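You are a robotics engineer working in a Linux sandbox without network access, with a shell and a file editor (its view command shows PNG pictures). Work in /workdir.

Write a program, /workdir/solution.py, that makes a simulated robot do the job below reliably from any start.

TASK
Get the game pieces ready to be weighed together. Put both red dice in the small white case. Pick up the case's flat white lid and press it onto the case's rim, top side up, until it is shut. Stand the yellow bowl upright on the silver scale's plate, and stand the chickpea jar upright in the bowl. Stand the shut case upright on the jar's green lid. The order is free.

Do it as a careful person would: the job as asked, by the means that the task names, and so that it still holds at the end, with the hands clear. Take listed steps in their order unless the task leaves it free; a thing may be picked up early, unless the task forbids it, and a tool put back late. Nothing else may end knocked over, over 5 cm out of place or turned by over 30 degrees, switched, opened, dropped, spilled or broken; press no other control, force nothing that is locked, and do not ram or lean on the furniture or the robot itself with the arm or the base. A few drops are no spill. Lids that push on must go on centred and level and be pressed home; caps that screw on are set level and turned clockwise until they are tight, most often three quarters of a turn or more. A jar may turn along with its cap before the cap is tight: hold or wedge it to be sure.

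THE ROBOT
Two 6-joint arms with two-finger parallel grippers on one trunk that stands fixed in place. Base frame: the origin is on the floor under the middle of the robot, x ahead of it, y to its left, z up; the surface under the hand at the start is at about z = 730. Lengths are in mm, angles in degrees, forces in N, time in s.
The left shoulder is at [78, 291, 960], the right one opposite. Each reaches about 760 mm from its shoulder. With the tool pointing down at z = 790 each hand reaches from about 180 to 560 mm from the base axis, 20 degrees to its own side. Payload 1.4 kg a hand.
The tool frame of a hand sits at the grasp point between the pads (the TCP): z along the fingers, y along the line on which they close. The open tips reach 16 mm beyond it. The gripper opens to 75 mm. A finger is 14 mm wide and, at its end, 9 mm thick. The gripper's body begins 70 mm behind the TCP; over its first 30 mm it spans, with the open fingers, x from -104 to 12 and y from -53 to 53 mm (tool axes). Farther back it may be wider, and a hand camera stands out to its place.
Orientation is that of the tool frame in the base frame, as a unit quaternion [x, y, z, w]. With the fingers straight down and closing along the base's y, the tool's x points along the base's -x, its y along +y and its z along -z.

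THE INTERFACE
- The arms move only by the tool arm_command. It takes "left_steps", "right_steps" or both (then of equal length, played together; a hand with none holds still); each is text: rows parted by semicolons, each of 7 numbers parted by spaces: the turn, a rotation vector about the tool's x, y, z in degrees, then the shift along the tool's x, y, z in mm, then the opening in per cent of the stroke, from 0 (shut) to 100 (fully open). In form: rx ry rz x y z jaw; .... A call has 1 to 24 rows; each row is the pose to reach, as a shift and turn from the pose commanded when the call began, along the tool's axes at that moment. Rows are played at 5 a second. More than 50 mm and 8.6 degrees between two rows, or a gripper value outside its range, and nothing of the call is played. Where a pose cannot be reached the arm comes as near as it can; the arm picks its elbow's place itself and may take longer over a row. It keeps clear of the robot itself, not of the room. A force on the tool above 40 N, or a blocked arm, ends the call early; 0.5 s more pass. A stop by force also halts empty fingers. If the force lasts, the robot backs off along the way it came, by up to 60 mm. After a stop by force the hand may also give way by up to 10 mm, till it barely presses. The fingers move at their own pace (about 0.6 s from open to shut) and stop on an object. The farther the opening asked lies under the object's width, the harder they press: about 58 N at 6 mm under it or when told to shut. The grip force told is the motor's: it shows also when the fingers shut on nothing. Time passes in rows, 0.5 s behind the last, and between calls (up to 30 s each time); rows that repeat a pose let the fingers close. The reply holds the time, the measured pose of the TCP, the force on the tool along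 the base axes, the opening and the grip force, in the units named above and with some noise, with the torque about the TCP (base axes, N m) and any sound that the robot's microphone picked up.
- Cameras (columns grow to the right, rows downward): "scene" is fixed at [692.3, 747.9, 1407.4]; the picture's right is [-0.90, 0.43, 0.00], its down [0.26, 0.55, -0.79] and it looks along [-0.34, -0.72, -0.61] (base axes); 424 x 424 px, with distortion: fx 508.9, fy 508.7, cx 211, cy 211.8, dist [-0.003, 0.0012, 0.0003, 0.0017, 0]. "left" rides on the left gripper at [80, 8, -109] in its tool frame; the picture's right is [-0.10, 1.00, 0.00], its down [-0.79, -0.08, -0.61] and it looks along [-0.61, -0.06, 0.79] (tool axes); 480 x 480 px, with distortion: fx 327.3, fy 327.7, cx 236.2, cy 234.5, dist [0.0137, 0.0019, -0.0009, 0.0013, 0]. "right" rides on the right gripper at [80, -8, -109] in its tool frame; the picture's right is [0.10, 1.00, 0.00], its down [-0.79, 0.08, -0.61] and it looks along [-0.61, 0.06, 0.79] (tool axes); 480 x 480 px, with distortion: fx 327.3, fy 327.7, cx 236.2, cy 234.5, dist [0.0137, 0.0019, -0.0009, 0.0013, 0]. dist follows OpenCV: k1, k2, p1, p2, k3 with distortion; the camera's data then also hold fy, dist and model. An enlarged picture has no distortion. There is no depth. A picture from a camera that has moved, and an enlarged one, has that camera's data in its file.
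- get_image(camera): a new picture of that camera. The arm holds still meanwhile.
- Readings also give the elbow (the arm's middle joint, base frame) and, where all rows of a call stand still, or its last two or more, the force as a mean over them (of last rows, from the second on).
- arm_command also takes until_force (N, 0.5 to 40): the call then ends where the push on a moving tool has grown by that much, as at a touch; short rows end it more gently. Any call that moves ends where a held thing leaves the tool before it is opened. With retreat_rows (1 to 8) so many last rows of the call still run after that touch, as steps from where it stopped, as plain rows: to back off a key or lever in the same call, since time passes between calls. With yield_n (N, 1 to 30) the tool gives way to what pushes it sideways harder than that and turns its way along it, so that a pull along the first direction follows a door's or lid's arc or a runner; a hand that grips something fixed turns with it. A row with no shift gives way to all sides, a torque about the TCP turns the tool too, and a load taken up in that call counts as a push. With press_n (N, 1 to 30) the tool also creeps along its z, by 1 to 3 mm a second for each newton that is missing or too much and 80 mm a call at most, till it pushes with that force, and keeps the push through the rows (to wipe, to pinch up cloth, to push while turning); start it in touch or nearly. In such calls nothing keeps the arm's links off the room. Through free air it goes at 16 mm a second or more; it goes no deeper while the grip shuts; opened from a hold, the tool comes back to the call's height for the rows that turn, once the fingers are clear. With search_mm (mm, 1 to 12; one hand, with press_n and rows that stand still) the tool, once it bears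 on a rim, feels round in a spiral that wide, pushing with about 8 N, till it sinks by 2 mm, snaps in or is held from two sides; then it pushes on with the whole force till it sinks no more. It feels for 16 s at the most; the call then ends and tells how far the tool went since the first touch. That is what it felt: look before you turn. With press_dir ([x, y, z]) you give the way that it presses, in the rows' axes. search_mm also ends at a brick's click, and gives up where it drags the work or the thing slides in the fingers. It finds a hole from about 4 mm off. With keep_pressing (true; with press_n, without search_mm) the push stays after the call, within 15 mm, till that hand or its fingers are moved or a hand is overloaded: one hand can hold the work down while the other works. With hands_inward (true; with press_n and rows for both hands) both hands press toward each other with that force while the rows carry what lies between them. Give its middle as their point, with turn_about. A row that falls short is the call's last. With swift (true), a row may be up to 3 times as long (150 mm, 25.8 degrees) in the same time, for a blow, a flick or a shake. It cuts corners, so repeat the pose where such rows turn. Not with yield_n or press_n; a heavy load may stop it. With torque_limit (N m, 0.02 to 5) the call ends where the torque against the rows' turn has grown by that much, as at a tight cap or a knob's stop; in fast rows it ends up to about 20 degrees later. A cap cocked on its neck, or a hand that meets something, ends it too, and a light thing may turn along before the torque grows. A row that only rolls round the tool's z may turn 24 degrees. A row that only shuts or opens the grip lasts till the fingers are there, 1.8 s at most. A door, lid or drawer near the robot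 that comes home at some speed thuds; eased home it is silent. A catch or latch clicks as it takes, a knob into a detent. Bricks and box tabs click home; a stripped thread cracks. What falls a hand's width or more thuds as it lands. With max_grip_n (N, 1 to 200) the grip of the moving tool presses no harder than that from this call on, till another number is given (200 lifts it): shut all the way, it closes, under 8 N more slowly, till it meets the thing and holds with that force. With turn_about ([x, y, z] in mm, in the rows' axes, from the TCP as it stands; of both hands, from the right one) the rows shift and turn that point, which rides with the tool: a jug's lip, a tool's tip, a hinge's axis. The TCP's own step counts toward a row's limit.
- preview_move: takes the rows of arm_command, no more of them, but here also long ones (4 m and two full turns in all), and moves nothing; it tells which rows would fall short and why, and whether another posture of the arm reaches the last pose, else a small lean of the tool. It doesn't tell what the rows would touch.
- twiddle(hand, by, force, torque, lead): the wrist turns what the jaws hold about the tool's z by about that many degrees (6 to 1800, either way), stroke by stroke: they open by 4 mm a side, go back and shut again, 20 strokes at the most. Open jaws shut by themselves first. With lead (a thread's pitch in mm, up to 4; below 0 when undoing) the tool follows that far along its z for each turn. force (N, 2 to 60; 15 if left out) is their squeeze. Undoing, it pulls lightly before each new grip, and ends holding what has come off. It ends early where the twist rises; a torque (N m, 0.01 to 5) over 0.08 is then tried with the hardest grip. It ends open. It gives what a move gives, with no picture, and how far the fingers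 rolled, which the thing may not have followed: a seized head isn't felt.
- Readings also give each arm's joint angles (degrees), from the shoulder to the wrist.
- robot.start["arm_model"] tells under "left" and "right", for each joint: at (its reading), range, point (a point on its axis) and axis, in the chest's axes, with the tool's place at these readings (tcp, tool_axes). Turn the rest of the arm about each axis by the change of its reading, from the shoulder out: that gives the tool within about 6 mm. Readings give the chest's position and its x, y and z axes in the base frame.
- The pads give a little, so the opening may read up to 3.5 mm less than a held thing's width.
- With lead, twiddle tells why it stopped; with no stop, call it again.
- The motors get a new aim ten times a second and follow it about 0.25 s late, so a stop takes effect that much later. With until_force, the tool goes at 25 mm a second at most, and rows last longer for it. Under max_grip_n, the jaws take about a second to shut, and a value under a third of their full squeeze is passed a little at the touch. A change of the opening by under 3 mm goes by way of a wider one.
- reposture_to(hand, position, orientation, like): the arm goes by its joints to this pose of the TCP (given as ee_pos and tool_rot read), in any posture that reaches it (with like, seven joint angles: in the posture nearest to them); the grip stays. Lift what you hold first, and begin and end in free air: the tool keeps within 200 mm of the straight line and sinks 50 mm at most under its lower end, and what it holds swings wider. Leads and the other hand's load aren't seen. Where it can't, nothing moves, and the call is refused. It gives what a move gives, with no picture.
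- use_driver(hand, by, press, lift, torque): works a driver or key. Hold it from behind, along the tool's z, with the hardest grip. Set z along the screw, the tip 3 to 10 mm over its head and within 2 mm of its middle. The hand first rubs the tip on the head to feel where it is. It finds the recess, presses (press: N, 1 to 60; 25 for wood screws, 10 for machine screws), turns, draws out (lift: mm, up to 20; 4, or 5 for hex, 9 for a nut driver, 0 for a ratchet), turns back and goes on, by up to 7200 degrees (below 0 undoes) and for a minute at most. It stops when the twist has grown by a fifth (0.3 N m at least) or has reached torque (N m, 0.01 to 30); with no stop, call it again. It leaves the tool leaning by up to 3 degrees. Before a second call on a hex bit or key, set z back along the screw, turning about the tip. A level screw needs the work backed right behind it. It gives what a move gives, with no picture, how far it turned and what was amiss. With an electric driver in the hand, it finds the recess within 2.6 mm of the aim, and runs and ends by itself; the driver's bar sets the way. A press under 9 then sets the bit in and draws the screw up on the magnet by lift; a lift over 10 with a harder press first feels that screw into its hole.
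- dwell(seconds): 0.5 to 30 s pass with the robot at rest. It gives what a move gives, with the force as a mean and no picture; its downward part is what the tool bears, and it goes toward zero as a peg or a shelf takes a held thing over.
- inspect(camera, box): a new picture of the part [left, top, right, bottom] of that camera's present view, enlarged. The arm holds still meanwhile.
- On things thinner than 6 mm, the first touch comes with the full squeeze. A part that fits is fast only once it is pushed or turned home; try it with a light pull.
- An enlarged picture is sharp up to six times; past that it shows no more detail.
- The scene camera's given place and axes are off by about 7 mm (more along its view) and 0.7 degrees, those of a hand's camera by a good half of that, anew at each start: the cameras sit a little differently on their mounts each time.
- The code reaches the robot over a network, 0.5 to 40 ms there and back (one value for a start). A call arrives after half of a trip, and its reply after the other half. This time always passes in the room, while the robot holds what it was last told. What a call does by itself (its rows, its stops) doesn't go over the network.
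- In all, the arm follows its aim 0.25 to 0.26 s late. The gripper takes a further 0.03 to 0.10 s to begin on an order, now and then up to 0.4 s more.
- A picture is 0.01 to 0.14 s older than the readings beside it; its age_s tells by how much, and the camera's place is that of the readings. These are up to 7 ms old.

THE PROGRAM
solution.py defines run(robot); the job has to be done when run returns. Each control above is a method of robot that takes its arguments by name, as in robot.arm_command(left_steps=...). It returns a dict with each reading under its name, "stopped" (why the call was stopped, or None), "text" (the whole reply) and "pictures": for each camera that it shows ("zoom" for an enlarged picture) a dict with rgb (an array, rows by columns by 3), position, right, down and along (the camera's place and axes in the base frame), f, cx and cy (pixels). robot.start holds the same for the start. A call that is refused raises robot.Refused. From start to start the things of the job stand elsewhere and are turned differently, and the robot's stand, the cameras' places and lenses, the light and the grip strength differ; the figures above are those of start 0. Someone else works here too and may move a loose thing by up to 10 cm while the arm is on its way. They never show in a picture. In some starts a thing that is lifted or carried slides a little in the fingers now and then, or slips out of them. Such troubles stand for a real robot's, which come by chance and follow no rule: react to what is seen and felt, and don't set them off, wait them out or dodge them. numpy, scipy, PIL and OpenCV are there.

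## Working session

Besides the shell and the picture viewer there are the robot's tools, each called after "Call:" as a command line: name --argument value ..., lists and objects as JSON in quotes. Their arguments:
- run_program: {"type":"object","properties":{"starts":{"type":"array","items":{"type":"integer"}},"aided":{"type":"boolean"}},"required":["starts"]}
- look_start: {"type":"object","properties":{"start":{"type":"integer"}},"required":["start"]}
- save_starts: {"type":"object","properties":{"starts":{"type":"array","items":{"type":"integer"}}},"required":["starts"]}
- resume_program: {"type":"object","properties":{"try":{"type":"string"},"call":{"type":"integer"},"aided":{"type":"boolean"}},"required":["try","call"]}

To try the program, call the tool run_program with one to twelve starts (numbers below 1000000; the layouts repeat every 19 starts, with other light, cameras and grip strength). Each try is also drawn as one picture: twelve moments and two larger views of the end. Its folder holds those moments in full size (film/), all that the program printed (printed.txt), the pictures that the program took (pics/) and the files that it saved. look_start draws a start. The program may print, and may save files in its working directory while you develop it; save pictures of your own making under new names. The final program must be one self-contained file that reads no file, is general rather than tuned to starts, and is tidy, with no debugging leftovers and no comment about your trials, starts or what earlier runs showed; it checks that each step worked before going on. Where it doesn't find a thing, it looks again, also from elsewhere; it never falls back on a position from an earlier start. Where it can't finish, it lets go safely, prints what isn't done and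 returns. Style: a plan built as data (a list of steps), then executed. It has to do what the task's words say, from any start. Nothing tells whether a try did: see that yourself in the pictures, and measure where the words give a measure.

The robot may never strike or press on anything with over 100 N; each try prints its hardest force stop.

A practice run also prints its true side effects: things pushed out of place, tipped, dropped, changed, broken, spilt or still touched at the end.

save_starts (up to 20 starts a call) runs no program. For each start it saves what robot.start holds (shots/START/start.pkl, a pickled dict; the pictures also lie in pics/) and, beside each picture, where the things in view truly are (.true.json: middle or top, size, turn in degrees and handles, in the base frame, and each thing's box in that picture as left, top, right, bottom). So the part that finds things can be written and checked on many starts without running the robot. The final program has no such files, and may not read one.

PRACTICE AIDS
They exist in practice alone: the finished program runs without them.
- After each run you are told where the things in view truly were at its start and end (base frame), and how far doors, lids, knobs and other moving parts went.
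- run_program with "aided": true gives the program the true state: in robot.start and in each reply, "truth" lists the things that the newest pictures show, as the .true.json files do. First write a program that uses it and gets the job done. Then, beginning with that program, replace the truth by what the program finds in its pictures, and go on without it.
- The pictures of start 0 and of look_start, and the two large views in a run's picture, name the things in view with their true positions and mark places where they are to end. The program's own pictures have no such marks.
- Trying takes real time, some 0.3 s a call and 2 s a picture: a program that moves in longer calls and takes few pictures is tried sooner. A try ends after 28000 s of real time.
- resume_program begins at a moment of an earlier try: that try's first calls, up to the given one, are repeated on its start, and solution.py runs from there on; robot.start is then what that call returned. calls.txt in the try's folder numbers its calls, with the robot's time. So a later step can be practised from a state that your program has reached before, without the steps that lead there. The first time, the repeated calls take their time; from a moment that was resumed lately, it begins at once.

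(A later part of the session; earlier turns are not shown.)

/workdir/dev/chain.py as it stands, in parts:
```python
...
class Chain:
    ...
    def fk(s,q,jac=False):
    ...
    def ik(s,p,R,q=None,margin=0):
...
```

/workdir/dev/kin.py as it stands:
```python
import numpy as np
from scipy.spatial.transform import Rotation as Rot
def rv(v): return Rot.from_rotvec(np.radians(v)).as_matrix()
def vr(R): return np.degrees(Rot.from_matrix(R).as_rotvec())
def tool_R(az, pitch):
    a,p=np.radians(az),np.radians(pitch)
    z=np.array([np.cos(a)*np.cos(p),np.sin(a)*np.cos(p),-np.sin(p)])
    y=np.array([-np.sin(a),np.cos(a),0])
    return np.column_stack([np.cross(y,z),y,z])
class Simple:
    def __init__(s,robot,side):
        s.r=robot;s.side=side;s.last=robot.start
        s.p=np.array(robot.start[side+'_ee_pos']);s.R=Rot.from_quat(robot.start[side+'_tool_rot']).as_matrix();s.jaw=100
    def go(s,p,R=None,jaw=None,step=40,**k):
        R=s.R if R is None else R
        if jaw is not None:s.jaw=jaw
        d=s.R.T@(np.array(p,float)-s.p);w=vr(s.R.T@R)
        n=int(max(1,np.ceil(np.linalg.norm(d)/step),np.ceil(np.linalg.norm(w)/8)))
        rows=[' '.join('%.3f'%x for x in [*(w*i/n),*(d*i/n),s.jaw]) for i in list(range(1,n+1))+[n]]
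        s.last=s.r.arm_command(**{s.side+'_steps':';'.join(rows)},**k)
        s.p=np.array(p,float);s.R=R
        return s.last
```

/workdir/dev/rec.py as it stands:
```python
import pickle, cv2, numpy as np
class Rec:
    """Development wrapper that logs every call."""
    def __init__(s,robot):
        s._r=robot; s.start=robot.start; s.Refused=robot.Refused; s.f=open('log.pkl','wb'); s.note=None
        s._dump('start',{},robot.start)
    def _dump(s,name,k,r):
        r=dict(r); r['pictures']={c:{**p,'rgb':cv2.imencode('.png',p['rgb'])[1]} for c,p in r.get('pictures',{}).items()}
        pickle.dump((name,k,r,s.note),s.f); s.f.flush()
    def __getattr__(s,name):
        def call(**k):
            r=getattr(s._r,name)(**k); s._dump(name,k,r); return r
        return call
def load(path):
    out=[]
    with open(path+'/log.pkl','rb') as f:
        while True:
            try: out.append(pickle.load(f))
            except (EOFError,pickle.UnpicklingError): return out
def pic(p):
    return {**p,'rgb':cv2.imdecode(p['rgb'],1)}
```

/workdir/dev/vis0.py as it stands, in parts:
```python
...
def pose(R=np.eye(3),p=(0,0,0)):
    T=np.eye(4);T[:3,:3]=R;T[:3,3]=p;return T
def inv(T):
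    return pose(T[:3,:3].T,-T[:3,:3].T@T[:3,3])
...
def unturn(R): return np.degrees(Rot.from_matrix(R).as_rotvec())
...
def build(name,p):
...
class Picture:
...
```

View /workdir/pics/m.png

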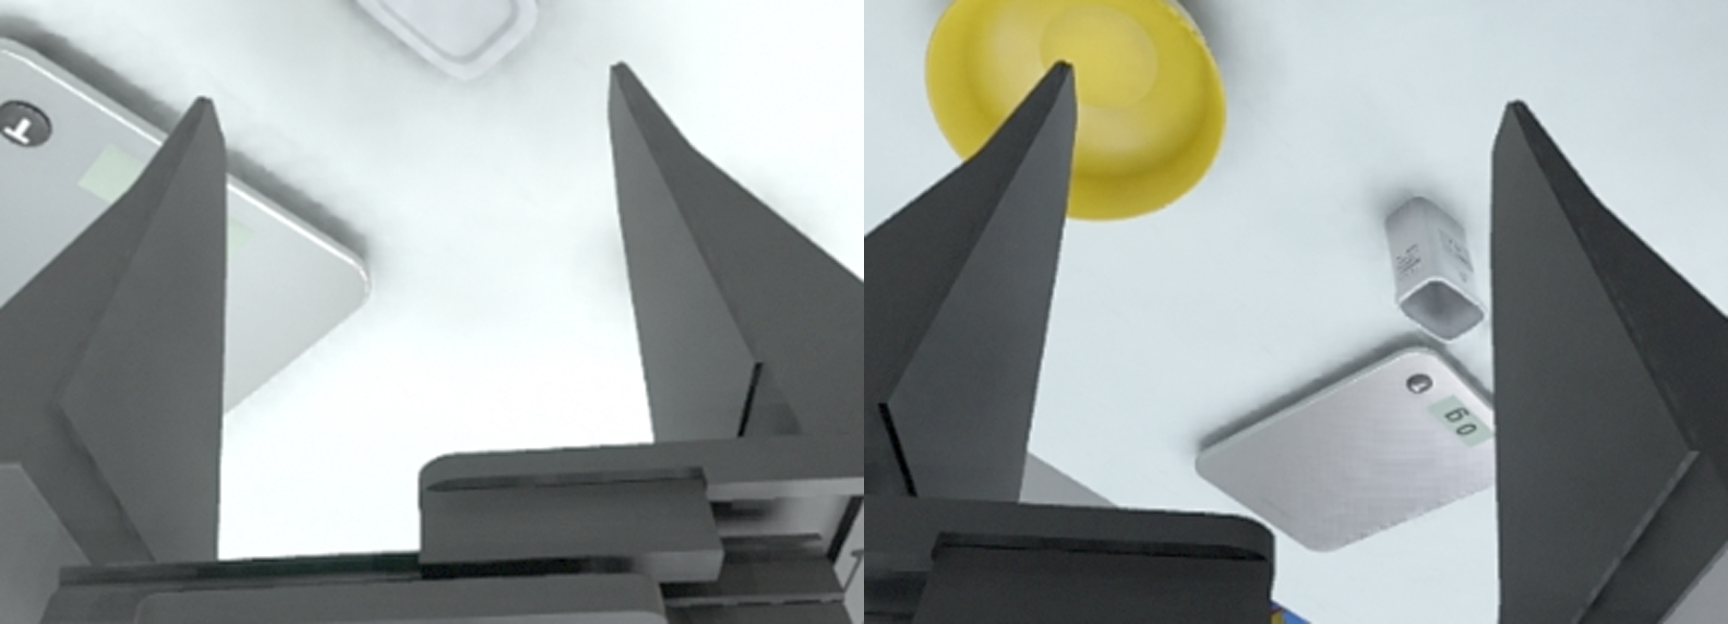

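```bash
cd /workdir; cat > /tmp/t.py <<'E'
import sys;sys.path.insert(0,'/workdir/dev')
from vis0 import *
import pickle,json
from chain import Chain
np.set_printoptions(precision=3,suppress=True,linewidth=170)
M={'left':[],'right':[]}
for s in range(19):
    d=pickle.load(open(f'shots/{s}/start.pkl','rb'))
    for side in M:
        c=Chain(d,side);p,R=c.fk(c.at);M[side].append(inv(pose(R,p))@Picture(d['pictures'][side]).T)
for side in M:
    T=np.mean(M[side],0);print(side,T[:3],np.std(M[side],0)[:3,3]);M[side]=T
d=json.load(open('runs/002_start0/pics/002_left.json'));d['rgb']=cv2.imread('runs/002_start0/pics/002_left.png')[:,:,::-1]
P=Picture(d);g=P.rgb.mean(2);T=M['left']
def ray(u,v):
    x=cv2.undistortPoints(np.array([[[u,v]]],float),np.array([[P.f[0],0,P.c[0]],[0,P.f[1],P.c[1]],[0,0,1]]),P.k).ravel()
    return T[:3,:3]@np.r_[x,1]
def hit(r,ax,val): return T[:3,3]+r*(val-T[ax,3])/r[ax]
for sgn,cols,v0 in((-1,(0,200),201),(1,(290,479),186)):
    for v in [v0+k for k in (0,1,2,4,7,10,14,20,28,36,46,60,80,100,125,150)]:
        xs=np.where(g[v,cols[0]:cols[1]]<100)[0]+cols[0]
        if not len(xs):continue
        if sgn<0: i=xs.max()+.5;k=xs.max()
        else: i=xs.min()-.5;k=xs.min()
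        while 0<k<479 and g[v,k]<100:k+=sgn
        print(sgn,v,i,k,'inner',hit(ray(i,v),1,37.5*sgn).round(1),'outer',hit(ray(k-.5*sgn,v),0,6).round(1))
E
python3 /tmp/t.py
```

```text
left [[  -0.097   -0.787   -0.609   79.969]
 [   0.995   -0.077   -0.06     7.917]
 [  -0.      -0.612    0.791 -108.888]] [0.548 0.742 0.146]
right [[   0.098   -0.787   -0.609   80.113]
 [   0.995    0.077    0.06    -7.702]
 [  -0.      -0.612    0.791 -108.8  ]] [0.665 0.454 0.137]
-1 201 147.5 141 inner [  9.  -37.5  11.7] outer [  6.  -42.3  17.2]
-1 202 147.5 140 inner [  8.7 -37.5  11.4] outer [  6.  -42.5  16.4]
-1 203 148.5 139 inner [  7.7 -37.5  12.2] outer [  6.  -42.8  15.6]
-1 205 148.5 138 inner [  7.1 -37.5  11.5] outer [  6.  -42.9  14. ]
-1 208 149.5 135 inner [  5.5 -37.5  11.5] outer [  6.  -43.6  11.7]
-1 211 150.5 122 inner [  3.9 -37.5  11.6] outer [  6.  -49.   10.1]
-1 215 151.5 128 inner [  1.9 -37.5  11.3] outer [  6.  -45.4   6.5]
-1 221 153.5 126 inner [ -1.5 -37.5  11.5] outer [  6.  -45.1   2. ]
-1 229 161.5 120 inner [-11.3 -37.5  18.6] outer [  6.  -46.1  -3.4]
-1 237 177.5 163 inner [-33.8 -37.5  40.7] outer [  6.  -27.1 -10.9]
-1 247 192.5 179 inner [-65.5 -37.5  69.5] outer [  6.  -20.  -17.6]
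-1 261 153.5 88 inner [-12.8 -37.5  -2.8] outer [  6.  -52.6 -21.7]
-1 281 153.5 66 inner [-18.2 -37.5  -9.6] outer [  6.  -56.7 -31.2]
-1 301 152.5 45 inner [-22.5 -37.5 -17.1] outer [  6.  -60.  -39.6]
-1 326 152.5 17 inner [-28.8 -37.5 -25. ] outer [  6.  -64.1 -48.7]
-1 351 151.5 0 inner [-33.9 -37.5 -33.3] outer [  6.  -64.4 -56.9]
1 186 317.5 320 inner [ 2.9 37.5 22.5] outer [ 6.  37.1 17. ]
1 187 314.5 321 inner [-1.1 37.5 28.7] outer [ 6.  37.4 16.1]
1 188 314.5 322 inner [-1.6 37.5 28.5] outer [ 6.  37.6 15.2]
1 190 314.5 324 inner [-2.6 37.5 28.3] outer [ 6.  38.1 13.4]
1 193 314.5 326 inner [-4.  37.5 27.9] outer [ 6.  38.4 10.9]
1 196 313.5 329 inner [-6.8 37.5 29.8] outer [ 6.  39.1  8.3]
1 200 313.5 332 inner [-8.8 37.5 29.3] outer [ 6.  39.6  5.1]
1 206 313.5 336 inner [-11.8  37.5  28.5] outer [ 6.  40.1  0.6]
1 214 314.5 343 inner [-14.4  37.5  25.2] outer [ 6.  41.4 -5.2]
1 222 315.5 350 inner [-16.9  37.5  21.9] outer [  6.   42.5 -10.6]
1 232 315.5 363 inner [-22.   37.5  20.6] outer [  6.   45.3 -17.1]
1 246 317.5 381 inner [-26.   37.5  14.5] outer [  6.   48.7 -25.1]
1 266 320.5 406 inner [-31.2  37.5   5.8] outer [  6.   52.7 -35.2]
1 286 323.5 431 inner [-36.2  37.5  -2.5] outer [  6.   56.1 -43.8]
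1 311 327.5 454 inner [-41.7  37.5 -12.7] outer [  6.   57.8 -52.8]
1 336 331.5 470 inner [-46.9  37.5 -22.2] outer [  6.   57.7 -60.4]
```

```bash
cd /workdir; cat > /tmp/t.py <<'E'
import sys;sys.path.insert(0,'/workdir/dev')
from vis0 import *
import pickle,json
from chain import Chain
np.set_printoptions(precision=2,suppress=True,linewidth=170)
data=pickle.load(open('dev/data2.pkl','rb'))
R0=np.array([[-0.097,-0.787,-0.609],[0.995,-0.077,-0.06],[0,-0.612,0.791]])
for S in data[:4]:
  for s in('left','right'):
    ch=Chain(S['start'],s);A=[];B=[];C=[]
    for c in S['cams']:
        if c['kind']!=s:continue
        r=c['read'];Th=pose(Rot.from_quat(r[s+'_tool_rot']).as_matrix(),r[s+'_ee_pos'])
        p,R=ch.fk(np.array(r[s+'_joint angles'])[[0,1,3,4,5,6]])
        for L,T in((A,Th),(B,pose(R,p))):
            M=inv(T)@c['T0'];L.append(np.r_[M[:3,3],unturn(M[:3,:3]@R0.T)])
    print(s,np.mean(A,0),np.std(A,0),'| fk',np.mean(B,0),np.std(B,0))
E
python3 /tmp/t.py
```

```text
left [  79.87    7.16 -108.85   -0.01    0.05    0.05] [0.36 0.25 0.2  0.05 0.04 0.04] | fk [  80.      7.09 -108.83   -0.      0.02    0.03] [0.36 0.29 0.2  0.04 0.05 0.03]
right [  79.87   -8.39 -108.6    -0.04    0.    -11.13] [0.34 0.26 0.17 0.04 0.05 0.03] | fk [  79.87   -8.35 -108.66   -0.04    0.01  -11.15] [0.25 0.28 0.23 0.04 0.05 0.04]
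left [  79.51    7.73 -108.43   -0.04   -0.06    0.01] [0.44 0.6  0.22 0.05 0.06 0.05] | fk [  79.53    7.76 -108.43   -0.01   -0.07    0.01] [0.39 0.56 0.23 0.04 0.05 0.04]
right [  79.51   -7.76 -108.4     0.05   -0.03  -11.18] [0.27 0.61 0.25 0.05 0.04 0.03] | fk [  79.63   -7.72 -108.43    0.03   -0.04  -11.19] [0.38 0.51 0.24 0.05 0.05 0.03]
left [  80.05    7.09 -108.83    0.04   -0.05    0.01] [0.46 0.21 0.22 0.06 0.04 0.05] | fk [  79.97    7.13 -108.88    0.01   -0.08    0.01] [0.45 0.23 0.2  0.06 0.05 0.03]
right [  80.12   -8.46 -108.69    0.07   -0.    -11.15] [0.44 0.29 0.25 0.04 0.06 0.04] | fk [  80.09   -8.49 -108.7     0.06   -0.    -11.17] [0.41 0.39 0.25 0.04 0.07 0.04]
left [  80.11    8.64 -108.85   -0.02    0.05    0.08] [0.29 0.26 0.24 0.06 0.03 0.03] | fk [  80.05    8.54 -108.94   -0.03    0.06    0.05] [0.37 0.18 0.18 0.05 0.05 0.04]
right [  80.31   -7.27 -108.86   -0.09   -0.02  -11.12] [0.3  0.19 0.13 0.05 0.05 0.05] | fk [  80.33   -7.3  -109.     -0.08    0.    -11.11] [0.34 0.21 0.2  0.04 0.07 0.04]
```

```bash
cd /workdir; cat dev/kin.py dev/chain.py dev/rec.py > solution.py; cat >> solution.py <<'E'
np.set_printoptions(precision=2,suppress=True,linewidth=170)
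def run(robot):
    st=robot.start;A=Simple(robot,'left');ch=Chain(st,'left')
    def Q(r):
        q0=np.array(r['left_joint angles'])[[0,1,3,4,5,6]]
        return ch.ik(np.array(r['left_ee_pos']),Rot.from_quat(r['left_tool_rot']).as_matrix(),q0)[0]*0+q0
    def sync(): return robot.reposture_to(hand='left',position=list(A.p),orientation=list(Rot.from_matrix(A.R).as_quat()))
    sync()
    for p,R in (([420,130,860],tool_R(0,90)),([680,50,920],tool_R(-22,30))):
        A.go(p,R,jaw=0);q0=ch.ik(np.array(p),R)[0];print('q0',q0)
        sg=np.array([1,1,1,1,1,1.])
        for d in [-1.5,-1,-.5,0,.25,.5,.75,1,1.25,1.5,1.25,1,.75,.5,.25,0,-.25,-.5]:
            pp,RR=ch.fk(q0+d*sg);r=A.go(pp,RR)
            print(d,Q(r)-q0,np.array(r['left_ee_pos'])-p,r['left_ft_force'])
    A.go([420,130,860],tool_R(0,90))
    def show(t,r):print(t,r['time'],r['left_ee_pos'],r['left_ft_force'],r['stopped'],'|',r['text'].split('0]]')[-1][:300])
    show('above',A.go([420,130,775]))
    for k in range(14): show(A.p[2]-5,A.go(A.p-[0,0,5]))
    show('up',A.go([420,130,775]))
    show('until',A.go([420,130,715],step=4,until_force=4))
    show('dwell',robot.dwell(seconds=.5))
    show('press',robot.arm_command(left_steps=';'.join(['0 0 0 0 0 0 0']*10),press_n=15))
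    show('dwell',robot.dwell(seconds=.5))
    show('up40',robot.arm_command(left_steps='0 0 0 0 0 -20 0;0 0 0 0 0 -40 0;0 0 0 0 0 -40 0'))
    A.p=np.array([420,130,800.]);show('sync',sync())
E
```

```text
(no output)
```

Call:
run_program --starts '[0]'

```text
start 0: the program ran to its end; ended at 65 s after 62 calls; force stops 0; side effects: none; picture: runs/006_start0/film.png
truly, at the start (base frame, mm): dice middle [227.0, 29.0, 738.0], turned -3.0 degrees; small case middle [392.0, -15.0, 765.0], turned 104.0 degrees; dice middle [419.0, 227.0, 738.0], turned 85.0 degrees; bowl middle [511.0, -261.0, 758.0], turned -19.0 degrees; kitchen scale pan top [648.0, -68.0, 748.0], turned -135.0 degrees; chickpea jar middle [631.0, 216.0, 784.0], turned -16.0 degrees; chickpea jar lid middle [631.0, 216.0, 834.0], turned -16.0 degrees; small case lid middle [503.0, 107.0, 735.0], turned -135.0 degrees; kitchen scale tare button middle [536.0, -34.0, 749.0], slid to -0.0 (shut 0.0, open 2.0); kitchen scale middle [636.0, -56.0, 739.0], turned -135.0 degrees
truly, at the end (base frame, mm): dice middle [227.0, 29.0, 738.0], turned -3.0 degrees; small case middle [392.0, -15.0, 765.0], turned 104.0 degrees; dice middle [419.0, 227.0, 738.0], turned 85.0 degrees; bowl middle [511.0, -261.0, 758.0], turned -19.0 degrees; kitchen scale pan top [648.0, -68.0, 748.0], turned -135.0 degrees; chickpea jar middle [631.0, 216.0, 784.0], turned -16.0 degrees; chickpea jar lid middle [631.0, 216.0, 834.0], turned -16.0 degrees; small case lid middle [503.0, 107.0, 735.0], turned -135.0 degrees; kitchen scale tare button middle [536.0, -34.0, 749.0], slid to -0.0 (shut 0.0, open 2.0); kitchen scale middle [636.0, -56.0, 739.0], turned -135.0 degrees
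truly, parts that move: kitchen scale tare button slides from 0 (shut) to 2 (open) mm: -0 at the start, -0 to -0 on the way, -0 at the end
1.3]
0.75 [ 0.65 -0.07  1.49  0.39  0.64  0.72] [ -8.1  -3.8 -11. ] [-11.9, 4.8, -0.5]
1 [ 1.05 -0.07  1.59  0.29  0.94  0.82] [ -9.7  -6.4 -12.4] [-0.8, 0.8, 1.5]
1.25 [1.35 0.33 1.49 1.09 1.54 1.12] [-12.9  -7.5 -18.6] [-7.7, 3.3, -0.7]
1.5 [1.35 0.33 1.69 1.29 1.44 1.32] [-14.2  -8.2 -20.1] [0.0, 0.8, 1.5]
1.25 [1.35 0.33 1.69 1.29 1.44 1.32] [-14.1  -7.2 -20.1] [-3.0, 1.6, 0.4]
1 [1.05 0.33 1.29 1.19 1.14 1.12] [-11.8  -6.2 -16.9] [3.0, -2.5, 1.1]
0.75 [1.05 0.33 1.09 0.99 1.14 1.12] [-10.4  -6.1 -15.6] [-4.0, 0.9, 0.1]
0.5 [0.75 0.33 0.69 0.69 0.64 0.82] [ -7.4  -4.7 -12.1] [-7.4, 2.1, -0.9]
0.25 [0.55 0.43 0.29 0.59 0.74 0.52] [-4.7 -3.5 -8.5] [-8.6, 3.6, -1.3]
0 [ 0.15  0.33 -0.61  0.39  0.14  0.12] [-0.2 -1.7 -0.3] [7.9, -2.7, -0.1]
-0.25 [-0.05  0.33 -0.71  0.19 -0.06  0.12] [1.7 0.2 0.5] [0.7, -0.4, -0.1]
-0.5 [-0.25  0.33 -0.71  0.09 -0.06 -0.18] [2.6 1.6 1.3] [0.5, -0.8, -1.1]
above 42.5 [420.8, 129.6, 779.8] [-0.1, -0.7, 1.6] None | 
770.0 43.5 [421.5, 129.4, 774.3] [0.5, -0.6, 1.1] None | 
765.0 44.4 [421.6, 129.4, 770.4] [0.3, -0.3, 1.4] None | 
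760.0 45.3 [421.6, 129.4, 764.7] [0.5, -0.2, 0.8] None | 
755.0 46.3 [422.4, 129.5, 759.4] [-0.5, -0.1, 1.3] None | 
750.0 47.2 [422.9, 129.5, 754.7] [0.0, 0.2, 1.7] None | 
745.0 48.1 [422.4, 129.7, 748.8] [0.1, -0.3, 1.8] None | 
740.0 49.0 [422.9, 129.1, 746.3] [-0.3, 0.5, 2.9] None | 
735.0 50.0 [422.9, 129.0, 746.0] [-4.4, 1.9, 4.2] None | 
730.0 50.9 [422.9, 129.2, 745.9] [-5.6, 1.5, 6.4] None | 
725.0 51.8 [422.8, 129.1, 745.7] [-5.7, 2.9, 8.7] None | 
720.0 52.8 [422.7, 129.1, 745.5] [-3.9, 1.6, 11.5] None | 
715.0 53.7 [422.7, 128.7, 745.0] [-5.6, 2.9, 13.5] None | 
710.0 54.6 [422.7, 128.8, 744.7] [-5.2, 2.8, 15.6] None | 
705.0 55.6 [422.6, 128.2, 744.5] [-5.9, 3.3, 17.3] None | 
up 56.7 [416.8, 130.6, 767.9] [4.4, -0.6, -1.7] None | 
until 58.3 [419.7, 129.4, 763.0] [0.5, 0.4, -0.6] stopped in row 6 (left hand): the force on the tool changed by as much as was asked; the commanded pose now lies on the row's line, as far along as the tool got | 
stopped in row 6 (left hand): the force on the tool changed by as much as was asked; the commanded pose now lies on the row's line, as far along as the tool got
dwell 59.3 [418.9, 129.3, 763.0] [0.7, 0.7, -0.1] None | 
press 61.9 [423.1, 127.5, 745.3] [-5.7, 2.2, 12.5] None | 
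dwell 62.9 [423.1, 127.5, 745.3] [-6.3, 2.9, 12.4] None | 
up40 64.0 [417.2, 129.8, 749.0] [8.0, -3.0, -3.0] None | 
sync 64.8 [417.1, 131.8, 794.4] [4.2, -1.1, -2.3] None |
```

```bash
cd /workdir; cat $(ls -d runs/* | tail -1)/printed.txt | cut -c1-330 | head -48
```

```text
q0 [22.82 40.96 76.36 62.68 90.   22.83]
-1.5 [-1.32 -0.46 -0.56 -1.58 -1.   -1.23] [12.3  3.   4.3] [-0.1, -0.6, -1.8]
-1 [-1.12 -0.76 -0.36 -1.68 -1.   -1.13] [12.2  1.7  5.7] [4.9, -0.7, 0.9]
-0.5 [-0.72 -0.76  0.04 -1.18 -0.7  -0.83] [6.9 1.  4. ] [-2.0, 1.8, -0.4]
0 [-0.22 -0.46  0.14 -0.38 -0.3  -0.33] [1.9 0.  2.4] [-1.5, 0.4, 1.0]
0.25 [-0.02 -0.26  0.14 -0.08 -0.1  -0.33] [0.1 0.3 0.9] [0.0, 0.0, 2.6]
0.5 [ 0.18 -0.16  0.74  0.02  0.1  -0.13] [-3.5  0.3 -1.4] [1.1, 0.2, 1.0]
0.75 [ 0.48 -0.06  0.94  0.32  0.3   0.47] [-6.6 -0.2 -3. ] [0.9, 0.5, 1.5]
1 [0.78 0.34 1.24 0.72 0.5  0.87] [-10.9   0.2  -6. ] [-1.7, 0.2, 0.7]
1.25 [0.88 0.84 1.34 1.02 0.6  0.97] [-14.    0.5  -9.7] [-0.3, 0.9, 0.3]
1.5 [1.28 1.14 1.34 1.22 1.4  1.37] [-15.    0.2 -11.3] [0.2, 1.8, 0.7]
1.25 [1.28 1.24 1.24 1.22 1.3  1.37] [-14.5   0.1 -11.5] [-1.5, 1.2, 0.3]
1 [1.18 1.24 1.24 1.02 1.2  0.87] [-13.9   0.2 -11.5] [2.8, -1.1, 0.2]
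0.75 [0.98 1.24 0.84 1.02 0.9  0.77] [-11.9   0.5 -10.4] [-2.9, 0.4, -1.4]
0.5 [0.88 1.24 0.74 0.62 0.8  0.67] [ -9.4  -0.4 -10. ] [-0.7, -1.1, -1.5]
0.25 [0.58 1.14 0.54 0.42 0.7  0.47] [-7.2  1.  -9.4] [0.3, -0.1, -1.5]
0 [ 0.08  0.44  0.64 -0.18  0.3   0.17] [-2.9  1.4 -5.4] [3.3, -1.4, -1.8]
-0.25 [-0.02  0.34  0.14  0.02  0.2   0.17] [-1.   0.9 -2.7] [0.1, -0.5, -1.9]
-0.5 [-0.42  0.24  0.04 -0.28 -0.2  -0.23] [ 1.7  2.3 -1.6] [-0.1, -0.3, -2.3]
q0 [21.95 53.77 58.61  7.61 89.96 -0.02]
-1.5 [-0.85 -0.77 -0.81 -1.31 -0.46 -1.08] [ 9.4  6.6 19.1] [-3.1, 0.4, -1.3]
-1 [-0.75 -0.87 -0.41 -1.81 -0.66 -1.08] [ 9.3  4.7 19.1] [4.5, -1.4, 1.0]
-0.5 [-0.55 -0.87  0.19 -1.11 -0.66 -0.78] [ 4.4  3.5 11.7] [4.6, -1.0, 0.9]
0 [-0.05 -0.77  0.09 -0.11 -0.06 -0.08] [0.5 0.  8.3] [-2.1, 1.5, 0.9]
0.25 [ 0.15 -0.67  0.19  0.39 -0.06 -0.08] [-2.  -1.5  4.2] [-2.5, 1.5, 0.7]
0.5 [ 0.45 -0.27  0.49  0.29  0.34  0.52] [-3.9 -3.1 -1.7] [-1.2, 1.5, 1.3]
0.75 [ 0.65 -0.07  1.49  0.39  0.64  0.72] [ -8.1  -3.8 -11. ] [-11.9, 4.8, -0.5]
1 [ 1.05 -0.07  1.59  0.29  0.94  0.82] [ -9.7  -6.4 -12.4] [-0.8, 0.8, 1.5]
1.25 [1.35 0.33 1.49 1.09 1.54 1.12] [-12.9  -7.5 -18.6] [-7.7, 3.3, -0.7]
1.5 [1.35 0.33 1.69 1.29 1.44 1.32] [-14.2  -8.2 -20.1] [0.0, 0.8, 1.5]
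1.25 [1.35 0.33 1.69 1.29 1.44 1.32] [-14.1  -7.2 -20.1] [-3.0, 1.6, 0.4]
1 [1.05 0.33 1.29 1.19 1.14 1.12] [-11.8  -6.2 -16.9] [3.0, -2.5, 1.1]
0.75 [1.05 0.33 1.09 0.99 1.14 1.12] [-10.4  -6.1 -15.6] [-4.0, 0.9, 0.1]
0.5 [0.75 0.33 0.69 0.69 0.64 0.82] [ -7.4  -4.7 -12.1] [-7.4, 2.1, -0.9]
0.25 [0.55 0.43 0.29 0.59 0.74 0.52] [-4.7 -3.5 -8.5] [-8.6, 3.6, -1.3]
0 [ 0.15  0.33 -0.61  0.39  0.14  0.12] [-0.2 -1.7 -0.3] [7.9, -2.7, -0.1]
-0.25 [-0.05  0.33 -0.71  0.19 -0.06  0.12] [1.7 0.2 0.5] [0.7, -0.4, -0.1]
-0.5 [-0.25  0.33 -0.71  0.09 -0.06 -0.18] [2.6 1.6 1.3] [0.5, -0.8, -1.1]
above 42.5 [420.8, 129.6, 779.8] [-0.1, -0.7, 1.6] None | 
770.0 43.5 [421.5, 129.4, 774.3] [0.5, -0.6, 1.1] None | 
765.0 44.4 [421.6, 129.4, 770.4] [0.3, -0.3, 1.4] None | 
760.0 45.3 [421.6, 129.4, 764.7] [0.5, -0.2, 0.8] None | 
755.0 46.3 [422.4, 129.5, 759.4] [-0.5, -0.1, 1.3] None | 
750.0 47.2 [422.9, 129.5, 754.7] [0.0, 0.2, 1.7] None | 
745.0 48.1 [422.4, 129.7, 748.8] [0.1, -0.3, 1.8] None | 
740.0 49.0 [422.9, 129.1, 746.3] [-0.3, 0.5, 2.9] None | 
735.0 50.0 [422.9, 129.0, 746.0] [-4.4, 1.9, 4.2] None | 
730.0 50.9 [422.9, 129.2, 745.9] [-5.6, 1.5, 6.4] None | 
```

```bash
cd /workdir; mkdir -p src
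cat > src/10_geometry.py <<'E'
"""Put two dice in a case, shut it, and stack bowl, jar and case on a kitchen scale.

Lengths are in mm and angles in degrees; a pose is a 4 x 4 matrix in the base frame.
"""
from collections import namedtuple

import cv2
import numpy as np
from scipy.spatial import ConvexHull
from scipy.spatial.transform import Rotation

# ---------------------------------------------------------------- geometry

UP = np.array([0.0, 0.0, 1.0])
SIDES = {"left": 1, "right": -1}
TABLE = 730.0


def pose(rotation=None, place=(0, 0, 0)):
    result = np.eye(4)
    if rotation is not None:
        result[:3, :3] = rotation
    result[:3, 3] = place
    return result


def inverse(frame):
    return pose(frame[:3, :3].T, -frame[:3, :3].T @ frame[:3, 3])


def apply(frame, points):
    return np.asarray(points, float) @ frame[:3, :3].T + frame[:3, 3]


def turn(vector):
    return cv2.Rodrigues(np.radians(np.asarray(vector, float)))[0]


def unturn(rotation):
    return np.degrees(Rotation.from_matrix(rotation).as_rotvec())


def nudged(frame, twist):
    """The frame shifted by twist[:3] and turned about its origin by twist[3:]."""
    return pose(turn(twist[3:]) @ frame[:3, :3], frame[:3, 3] + twist[:3])


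def shifted(frame, shift):
    return pose(frame[:3, :3], frame[:3, 3] + shift)


def twist_between(start, end):
    return np.r_[end[:3, 3] - start[:3, 3], unturn(end[:3, :3] @ start[:3, :3].T)]


def lever(arm):
    """Carries a small twist from a point to another that lies `arm` away."""
    x, y, z = np.radians(arm)
    result = np.eye(6)
    result[:3, 3:] = [[0, z, -y], [-z, 0, x], [y, -x, 0]]
    return result


def both(rotation):
    return np.kron(np.eye(2), rotation)


def upright(place, yaw):
    return pose(turn(UP * yaw), place)


def heading(vector):
    return np.degrees(np.arctan2(vector[1], vector[0]))


def tilt(frame):
    return np.degrees(np.arccos(np.clip(frame[2, 2], -1, 1)))


def norm(vector):
    return float(np.linalg.norm(vector))


def tool_pose(place, azimuth, pitch):
    """Fingers closing level, pointing along `azimuth` and `pitch` below the horizon."""
    return pose(turn(UP * azimuth) @ turn([0, 90 + pitch, 0]), place)


def ring(a, b, radius, z, x=0.0, y=0.0, steps=7):
    """A level rectangle with half sides a and b and rounded corners."""
    angle = np.radians((np.arange(4)[:, None] * 90 + np.linspace(0, 90, steps)).ravel())
    sx, sy = np.repeat([1, -1, -1, 1], steps), np.repeat([1, 1, -1, -1], steps)
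    return np.c_[x + sx * (a - radius) + radius * np.cos(angle),
                 y + sy * (b - radius) + radius * np.sin(angle), np.full(4 * steps, float(z))]


def circle(radius, z, x=0.0, y=0.0, steps=48):
    angle = np.arange(steps) * 2 * np.pi / steps
    return np.c_[x + radius * np.cos(angle), y + radius * np.sin(angle), np.full(steps, float(z))]


def box(xs, ys, zs):
    return np.array([[x, y, z] for x in xs for y in ys for z in zs], float)


def planes_of(*points):
    return np.unique(ConvexHull(np.vstack(points)).equations.round(4), axis=0)


def screened(planes, eye, points, shrink):
    """Which points a convex body, shrunk by some mm, hides from the eye."""
    near = planes[:, :3] @ eye + planes[:, 3] + shrink
    far = points @ planes[:, :3].T + planes[:, 3] + shrink
    with np.errstate(divide="ignore", invalid="ignore"):
        cut = near / (near - far)
    enters = np.where(near > 0, np.where(far < 0, cut, 2), 0).max(1)
    leaves = np.where((near <= 0) & (far > 0), cut, 1).min(1)
    return enters < leaves


E
cat > src/20_shapes.py <<'E'
# ---------------------------------------------------------------- shapes

# An edge to look for. kind: "solid" is the outline of the points' hull, "face" a loop on an
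# upward face, "brow" the near half of such a loop and "line" an open line. sign: 1 where the
# colour is stronger inside, -1 where it is weaker, 0 where it may be either, 2 for a groove.
Edge = namedtuple("Edge", "kind points colour sign")
Shape = namedtuple("Shape", "edges hulls radius height period")

CASE_HEIGHT, LID_HEIGHT, JAR_HEIGHT, BOWL_HEIGHT, SCALE_HEIGHT = 71.0, 9.5, 111.0, 56.0, 18.0
LID_SEAT = 65.0          # height of a shut lid's lower edge over the case's foot
BOWL_RADIUS, BOWL_FLOOR = 69.4, 4.0
PLATE_MIDDLE = np.array([0.0, 17.5, SCALE_HEIGHT])


def lid_edges(z):
    skirt = np.vstack([ring(27.1, 19.0, 10.4, z), ring(27.6, 19.5, 10.9, z + 1),
                       ring(27.6, 19.5, 10.9, z + 8), ring(27.3, 19.2, 10.4, z + 9.2)])
    return [Edge("solid", skirt, "grey", 0),
            Edge("brow", ring(27.6, 19.35, 10.4, z + LID_HEIGHT), "grey", 1),
            Edge("face", ring(20.35, 14.4, 8.3, z + 9.1), "grey", 2)]


def make_shapes():
    body = np.vstack([ring(22.1, 15.2, 8.2, 0), ring(23.1, 16.2, 9.2, 2), ring(23.1, 16.2, 9.2, 68)])
    collar = np.vstack([ring(24, 17, 9.5, 64.5), ring(24, 17, 9.5, CASE_HEIGHT - 0.3)])
    lid, shut = lid_edges(0), lid_edges(LID_SEAT)
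    plate = np.vstack([ring(85, 110, 20, 10.2), ring(85, 110, 20, 17), ring(84.3, 109.4, 19, 18)])
    bowl = np.vstack([circle(r, z, steps=72) for r, z in
                      ((BOWL_RADIUS, BOWL_HEIGHT), (64.5, 40), (59.9, 25), (45, 12), (28, 0))])
    cap = np.vstack([circle(27.5, 92.5), circle(28.6, 96), circle(28.6, 110), circle(28.2, JAR_HEIGHT)])
    glass = np.vstack([circle(30.8, 0), circle(33.8, 4), circle(33.8, 78)])
    die = np.vstack([box([-1, 1], [-1, 1], [-1, 1]) * (5.6 + 2.4 * axis) for axis in np.eye(3)]) + 8 * UP
    return {
        "case": Shape([Edge("face", ring(22, 15.45, 8.5, CASE_HEIGHT), "grey", -1),
                       Edge("brow", ring(23.7, 16.9, 9.5, CASE_HEIGHT), "grey", 1),
                       Edge("solid", body, "grey", 0)],
                      [planes_of(body), planes_of(collar)], 27, CASE_HEIGHT, 180),
        "lid": Shape(lid, [planes_of(lid[0].points)], 32, LID_HEIGHT, 180),
        "shut case": Shape(shut + [Edge("solid", body, "grey", 0)],
                           [planes_of(body), planes_of(shut[0].points)], 32, LID_SEAT + LID_HEIGHT, 180),
        "scale": Shape([Edge("solid", plate, "grey", 0),
                        Edge("face", ring(30.1, 12.1, 0.5, 18, -0.8, -85.7, 2), "green", 1),
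                        Edge("face", circle(9.3, 20, 55.1, -86, 24), "grey", -1)],
                       [planes_of(plate)], 132, SCALE_HEIGHT, 360),
        "bowl": Shape([Edge("solid", bowl, "yellow", 1)], [planes_of(bowl[::3])], 70, BOWL_HEIGHT, 0),
        "jar": Shape([Edge("solid", cap, "green", 1), Edge("brow", circle(28.2, JAR_HEIGHT), "grey", 1),
                      Edge("solid", glass, "grey", 0)],
                     [planes_of(cap[::2]), planes_of(glass[::2])], 34, JAR_HEIGHT, 0),
        "die": Shape([Edge("solid", die, "red", 1)], [planes_of(die)], 11, 16, 90),
    }


SHAPES = make_shapes()

# The gripper in tool axes; a finger's y is counted from its pad.
FINGER_INNER = np.array([[-36, 0, -26], [-27, 0, -12], [-17, 0, 3], [-5, 0, 16], [3, 0, 17]], float)
FINGER_OUTER = np.array([[6, 2.2, 17], [6, 4, 6], [6, 7, -11], [6, 11, -23], [6, 17, -38]], float)
FINGER = [np.array([[7, 0, 17], [7, 3, 17], [-6, 0, 17], [-6, 3, 17], [7, 0, -11], [7, 7, -11],
                    [-27, 0, -11], [-27, 5, -11]], float),
          np.array([[7, 0, -11], [7, 7, -11], [-27, 0, -11], [-27, 5, -11], [8, 0, -62], [8, 26, -62],
                    [-60, 0, -62], [-60, 10, -62]], float)]
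PALM = box([-104, 13], [-56, 56], [-104, -63])
WRIST = box([-80, -10], [-35, 35], [-275, -104])
HAND_CAMERA = box([62, 102], [-26, 26], [-135, -92])
FINGER_HULLS = {sign: [planes_of(part * [1, sign, 1]) for part in FINGER] for sign in (-1, 1)}
PALM_HULL, WRIST_HULL, CAMERA_HULL = planes_of(PALM), planes_of(WRIST), planes_of(HAND_CAMERA)
LINK_HULL = planes_of(box([-38, 38], [-38, 38], [-30, 295]))


def open_fingers(opening):
    """The outlines of both fingers as their own camera sees them, dark on a lighter ground."""
    line = np.vstack([FINGER_INNER, FINGER_OUTER]) + [0, opening / 2, 0]
    return Shape([Edge("line", line, "grey", -1), Edge("line", (line * [1, -1, 1])[::-1], "grey", -1)],
                 [], 50, 0, 0)


E
cat > src/30_vision.py <<'E'
# ---------------------------------------------------------------- edges in pictures

# Points along one edge: on the thing, in the picture, and the outward normal there.
Trace = namedtuple("Trace", "edge points pixels normals")
Screen = namedtuple("Screen", "frame planes shrink")
Fit = namedtuple("Fit", "frame information quality count")


class Picture:
    def __init__(self, camera, data):
        self.camera, self.rgb, self.size = camera, data["rgb"], data["rgb"].shape[0]
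        self.focus = np.array([data["f"], data.get("fy", data["f"])])
        self.centre = np.array([data["cx"], data["cy"]])
        self.lens = np.array(data.get("dist", np.zeros(5)))
        axes = np.column_stack([data["right"], data["down"], data["along"]])
        self.given = pose(Rotation.from_matrix(axes).as_matrix(), data["position"])
        self.cache = {}

    def project(self, points):
        flat = points[..., :2] / np.maximum(points[..., 2:], 5)
        if self.lens.any():
            k1, k2, p1, p2 = self.lens[:4]
            x, y = flat[..., 0], flat[..., 1]
            r = np.minimum(x * x + y * y, 2)
            gain = 1 + k1 * r + k2 * r * r
            flat = np.stack([x * gain + 2 * p1 * x * y + p2 * (r + 2 * x * x),
                             y * gain + p1 * (r + 2 * y * y) + 2 * p2 * x * y], -1)
        return flat * self.focus + self.centre

    def rays(self, pixels):
        flat = (np.asarray(pixels, float) - self.centre) / self.focus
        return np.concatenate([flat, np.ones_like(flat[..., :1])], -1)

    def channel(self, colour, blur=0.8):
        if (colour, blur) not in self.cache:
            r, g, b = cv2.split(cv2.GaussianBlur(self.rgb.astype(np.float32), (0, 0), blur))
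            total = r + g + b + 40
            if colour == "grey":
                image = np.sqrt(total / 100)
            else:
                excess = {"red": r - np.maximum(g, b), "yellow": np.minimum(r, g) - b,
                          "green": g - (r + b) / 2}[colour]
                image = 2 * excess / total
            self.cache[colour, blur] = image
        return self.cache[colour, blur]

    def slopes(self, colour, blur):
        """The colour's gradient, softly limited to length one, as two flat arrays."""
        if (colour, blur, "slopes") not in self.cache:
            image = self.channel(colour, blur)
            x, y = (cv2.Sobel(image, cv2.CV_32F, a, 1 - a) * (blur / 4) for a in (1, 0))
            size = np.hypot(x, y) + (0.025 if colour == "grey" else 0.06)
            x, y = x / size, y / size
            for part in (x, y):
                part[[0, -1]] = part[:, [0, -1]] = 0
            self.cache[colour, blur, "slopes"] = x.ravel(), y.ravel()
        return self.cache[colour, blur, "slopes"]

    def agreement(self, trace, pixels, blur):
        """How well the gradient at these pixels suits the trace's edge, from -1 to 1."""
        x, y = self.slopes(trace.edge.colour, blur)
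        whole = np.clip(np.rint(pixels).astype(np.int32), 0, self.size - 1)
        at = whole[..., 1] * self.size + whole[..., 0]
        x, y, (nx, ny) = x[at], y[at], trace.normals.T.astype(np.float32)
        across = x * nx + y * ny
        across = -trace.edge.sign * across if abs(trace.edge.sign) == 1 else np.abs(across)
        return across - np.abs(x * ny - y * nx)

    def offsets(self, trace, reach, blur):
        """How far along each normal the nearest clear edge lies, and its weight."""
        span = int(np.ceil(reach)) + 1
        steps = np.arange(-span - 3, span + 4, dtype=float)
        along = trace.normals[:, ::-1] * [1, -1]
        grid = trace.pixels[:, None] + steps[:, None] * trace.normals[:, None]
        image, value = self.channel(trace.edge.colour, blur), 0
        for side in (-1.5, 0, 1.5):
            where = (grid + side * along[:, None]).astype(np.float32)
            value = value + cv2.remap(image, where, None, cv2.INTER_LINEAR,
                                      borderMode=cv2.BORDER_REPLICATE) / 3
        if trace.edge.sign == 2:
            step = (value[:, :-6] + value[:, 6:]) / 2 - value[:, 3:-3]
        else:
            step = value[:, 2:-4] - value[:, 4:-2]
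            step = step * trace.edge.sign if trace.edge.sign else np.abs(step)
        steps, middle = steps[4:-4], step[:, 1:-1]
        peak = (middle >= step[:, :-2]) & (middle > step[:, 2:]) & (middle > 0.011)
        merit = np.where(peak, np.sqrt(np.abs(middle)) * np.exp(-0.8 * (steps / reach) ** 2), 0)
        rows, best = np.arange(len(merit)), merit.argmax(1)
        before, top, after = (step[rows, best + k] for k in range(3))
        found = merit.max(1) > 0
        fine = np.where(found, 0.5 * (before - after) / np.minimum(before - 2 * top + after, -1e-9), 0)
        return steps[best] + fine, np.where(found, np.abs(top) / (np.abs(top) + 0.03), 0)


def traces_of(picture, shape, frame, screens=(), count=90, border=4):
    """The visible edges of a shape at a pose in the camera's axes, and their share of all."""
    eye, traces, total = inverse(frame)[:3, 3], [], 0
    screens = [(inverse(s.frame)[:3, 3], inverse(s.frame) @ frame, s) for s in screens]
    for edge in shape.edges:
        corners = edge.points
        seen = apply(frame, corners)
        level = edge.kind in ("face", "brow")
        if seen[:, 2].min() < 15 or level and eye[2] - corners[0, 2] < 0.15 * norm(eye - corners[0]):
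            continue
        flat = picture.project(seen)
        a = cv2.convexHull(flat.astype(np.float32), returnPoints=False).ravel() \
            if edge.kind == "solid" else np.arange(len(corners))
        b = np.roll(a, -1)
        outward = np.sign((flat[a, 0] * flat[b, 1] - flat[b, 0] * flat[a, 1]).sum())
        if edge.kind == "line":
            a, b = a[:-1], b[:-1]
        run = flat[b] - flat[a]
        length = np.hypot(*run.T) + 1e-9
        ends = np.r_[0, np.cumsum(length)]
        number = int(np.clip(ends[-1] / 2.5, 8, count))
        spots = (np.arange(number) + 0.5) * ends[-1] / number
        piece = np.searchsorted(ends, spots) - 1
        part = ((spots - ends[piece]) / length[piece])[:, None]
        a, b = a[piece], b[piece]
        points = corners[a] * (1 - part) + corners[b] * part
        pixels = picture.project(apply(frame, points))
        normals = outward * run[piece][:, ::-1] * [1, -1] / length[piece][:, None]
        keep = np.ones(number, bool)
        if edge.kind == "brow":
            side = (corners[b] - corners[a])[:, [1, 0]] * [1, -1]
            keep = (side * (eye - points)[:, :2]).sum(1) > 0.2 * norm(eye) * np.hypot(*side.T)
        elif edge.kind == "solid" and len(shape.hulls) > 1:
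            beyond = points + 0.5 * (points - eye) * (edge.colour == "grey")
            for planes in shape.hulls:
                keep &= ~screened(planes, eye, beyond, 0.4)
        total += keep.sum()
        keep &= ((pixels > border) & (pixels < picture.size - 1 - border)).all(1)
        for screen_eye, into, screen in screens:
            if keep.any():
                keep &= ~screened(screen.planes, screen_eye, apply(into, points), screen.shrink)
        if keep.any():
            traces.append(Trace(edge, points[keep], pixels[keep], normals[keep]))
    return traces, sum(len(t.points) for t in traces) / max(total, 1)


def shift_scores(picture, traces, shifts, blur):
    """The traces' mean agreement with the picture at each of some shifts."""
    traces = [t for t in traces if t.edge.sign != 2] or traces
    total = sum(picture.agreement(t, t.pixels + shifts[:, None], blur).sum(1) for t in traces)
    return total / sum(len(t.points) for t in traces)


def best_shift(picture, shape, frame, spread, screens):
    """Slides the outline over the part of the picture that `spread` allows; gives a twist."""
    middle = apply(frame, UP * shape.height / 2)
    depth, zoom = middle[2], picture.focus[0] / middle[2]
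    moves = zoom * np.array([[1, 0, -middle[0] / depth], [0, 1, -middle[1] / depth]])
    moves = moves @ lever(middle - frame[:3, 3])[:3]
    window = moves @ spread @ moves.T + np.eye(2) * 0.5
    reach = np.minimum(3.5 * np.sqrt(np.diag(window)), 170)
    rest = spread - spread @ moves.T @ np.linalg.solve(window, moves @ spread)
    size = max(shape.radius, shape.height / 2) * zoom
    warp = size * np.sqrt(rest[2, 2] / depth ** 2 + np.radians(1) ** 2 * np.trace(rest[3:, 3:]) / 2)
    blur = min((1.0, 1.6, 2.5, 4.0), key=lambda b: abs(b - max(0.6 * warp, reach.max() / 40)))
    traces = traces_of(picture, shape, frame, screens, 36, -reach.max() / 2)[0]
    if reach.max() < 3.5 or not traces:
        return np.zeros(6), reach.max()
    axes = [np.arange(-(r // blur), r // blur + 1) * blur for r in reach]
    shifts = np.stack(np.meshgrid(*axes), -1).reshape(-1, 2)
    strain = (shifts @ np.linalg.inv(window) * shifts).sum(1)
    shifts, strain = shifts[strain < 14], strain[strain < 14]
    shift = shifts[np.argmax(shift_scores(picture, traces, shifts, blur) - 0.008 * strain)]
    return spread @ moves.T @ np.linalg.solve(window, shift), min(max(2 * warp, 1.5 * blur), 18)


def fit_shape(picture, shape, frame, spread, screens=()):
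    """Fits a shape to the picture's edges, from a pose in camera axes with covariance `spread`."""
    twist, reach = best_shift(picture, shape, frame, spread, screens)
    prior = np.linalg.inv(spread + np.eye(6) * 1e-4)
    zoom = picture.focus[0] / frame[2, 3]
    noise, finest = np.hypot(0.4, 0.2 * zoom), max(2.0, 0.8 * zoom)
    stages = [r for r in (18, 12, 8, 8, 5.5, 5.5, 4, 3) if finest < r <= max(reach * 1.3, 4)]
    for reach in stages + [finest] * 3:
        current = nudged(frame, twist)
        traces = traces_of(picture, shape, current, screens)[0]
        if not traces:
            return None
        measured = [picture.offsets(t, reach, 0.8 if reach < 7 else 1.6) for t in traces]
        offset, weight = (np.concatenate(column) for column in zip(*measured))
        seen = apply(current, np.vstack([t.points for t in traces]))
        normal = np.vstack([t.normals for t in traces]) * picture.focus / seen[:, 2:]
        slope = np.c_[normal, -(normal * seen[:, :2]).sum(1) / seen[:, 2]]
        rows = np.c_[slope, np.radians(np.cross(seen - current[:3, 3], slope))]
        step = np.zeros(6)
        for _ in range(4):
            miss = offset - rows @ step
            trust = weight / (1 + (miss / (0.45 * reach)) ** 2) ** 2 / (3 * noise ** 2 + 0.1 * reach ** 2)
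            information = rows.T @ (rows * trust[:, None])
            step = np.linalg.solve(information + prior, rows.T @ (trust * offset) - prior @ twist)
        twist = twist + step
    straight = np.concatenate([
        picture.agreement(t, t.pixels + t.normals * (o - 1.5 * (t.edge.sign == 2))[:, None], 1.0) > 0.03
        for t, (o, _) in zip(traces, measured)])
    good = (weight > 0) & straight & (np.abs(miss) < 0.55 * finest)
    free = np.linalg.solve(information + 1e-3 * prior, rows.T @ (trust * miss))
    return Fit(nudged(frame, twist + free), information, good.mean(), int(good.sum()))


def candidates(picture, shape, camera, height, screens, number=4):
    """The likeliest upright poses of a shape on a level surface, anywhere in a picture."""
    view, found, cell = inverse(camera), [], 60

    def ground(pixel):
        ray = camera[:3, :3] @ picture.rays(pixel)
        return camera[:3, 3] + ray * (height - camera[2, 3]) / ray[2] if ray[2] < -0.15 else None

    for u in range(cell // 2, picture.size + cell // 2, cell):
        for v in range(cell // 2, picture.size + cell // 2, cell):
            place = ground([u, v])
            if place is None or not (0 < place[0] < 1050 and abs(place[1]) < 850):
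                continue
            size = shape.radius * picture.focus[0] / apply(view, place)[2]
            blur = 1.0 if size < 20 else 1.6 if size < 35 else 2.5 if size < 60 else 4.0
            span = np.arange(-cell / 2, cell / 2, max(blur, 1.5))
            shifts = np.stack(np.meshgrid(span, span), -1).reshape(-1, 2)
            best = (0.0, None, 0)
            for yaw in np.arange(0, shape.period or 1, 15 if shape.period > 90 else 30):
                traces = traces_of(picture, shape, view @ upright(place, yaw), (), 28, -cell)[0]
                if traces:
                    scores = shift_scores(picture, traces, shifts, blur)
                    best = max(best, (scores.max(), shifts[scores.argmax()], yaw), key=lambda b: b[0])
            place = None if best[1] is None else ground(best[1] + [u, v])
            if place is not None:
                found.append((best[0], upright(place, best[2])))
    fits, loose = [], both(view[:3, :3]) @ np.diag([5, 5, 0.1, 0.1, 0.1, 7])
    for _, frame in sorted(found, key=lambda f: -f[0])[:3 * number]:
        fit = fit_shape(picture, shape, view @ frame, loose @ loose.T, screens)
        if fit and traces_of(picture, shape, view @ frame, screens)[1] > 0.4:
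            fits.append((fit.quality, frame))
    return [frame for quality, frame in sorted(fits, key=lambda f: -f[0])[:number] if quality > 0.35]


E
```

```text
(no output)
```

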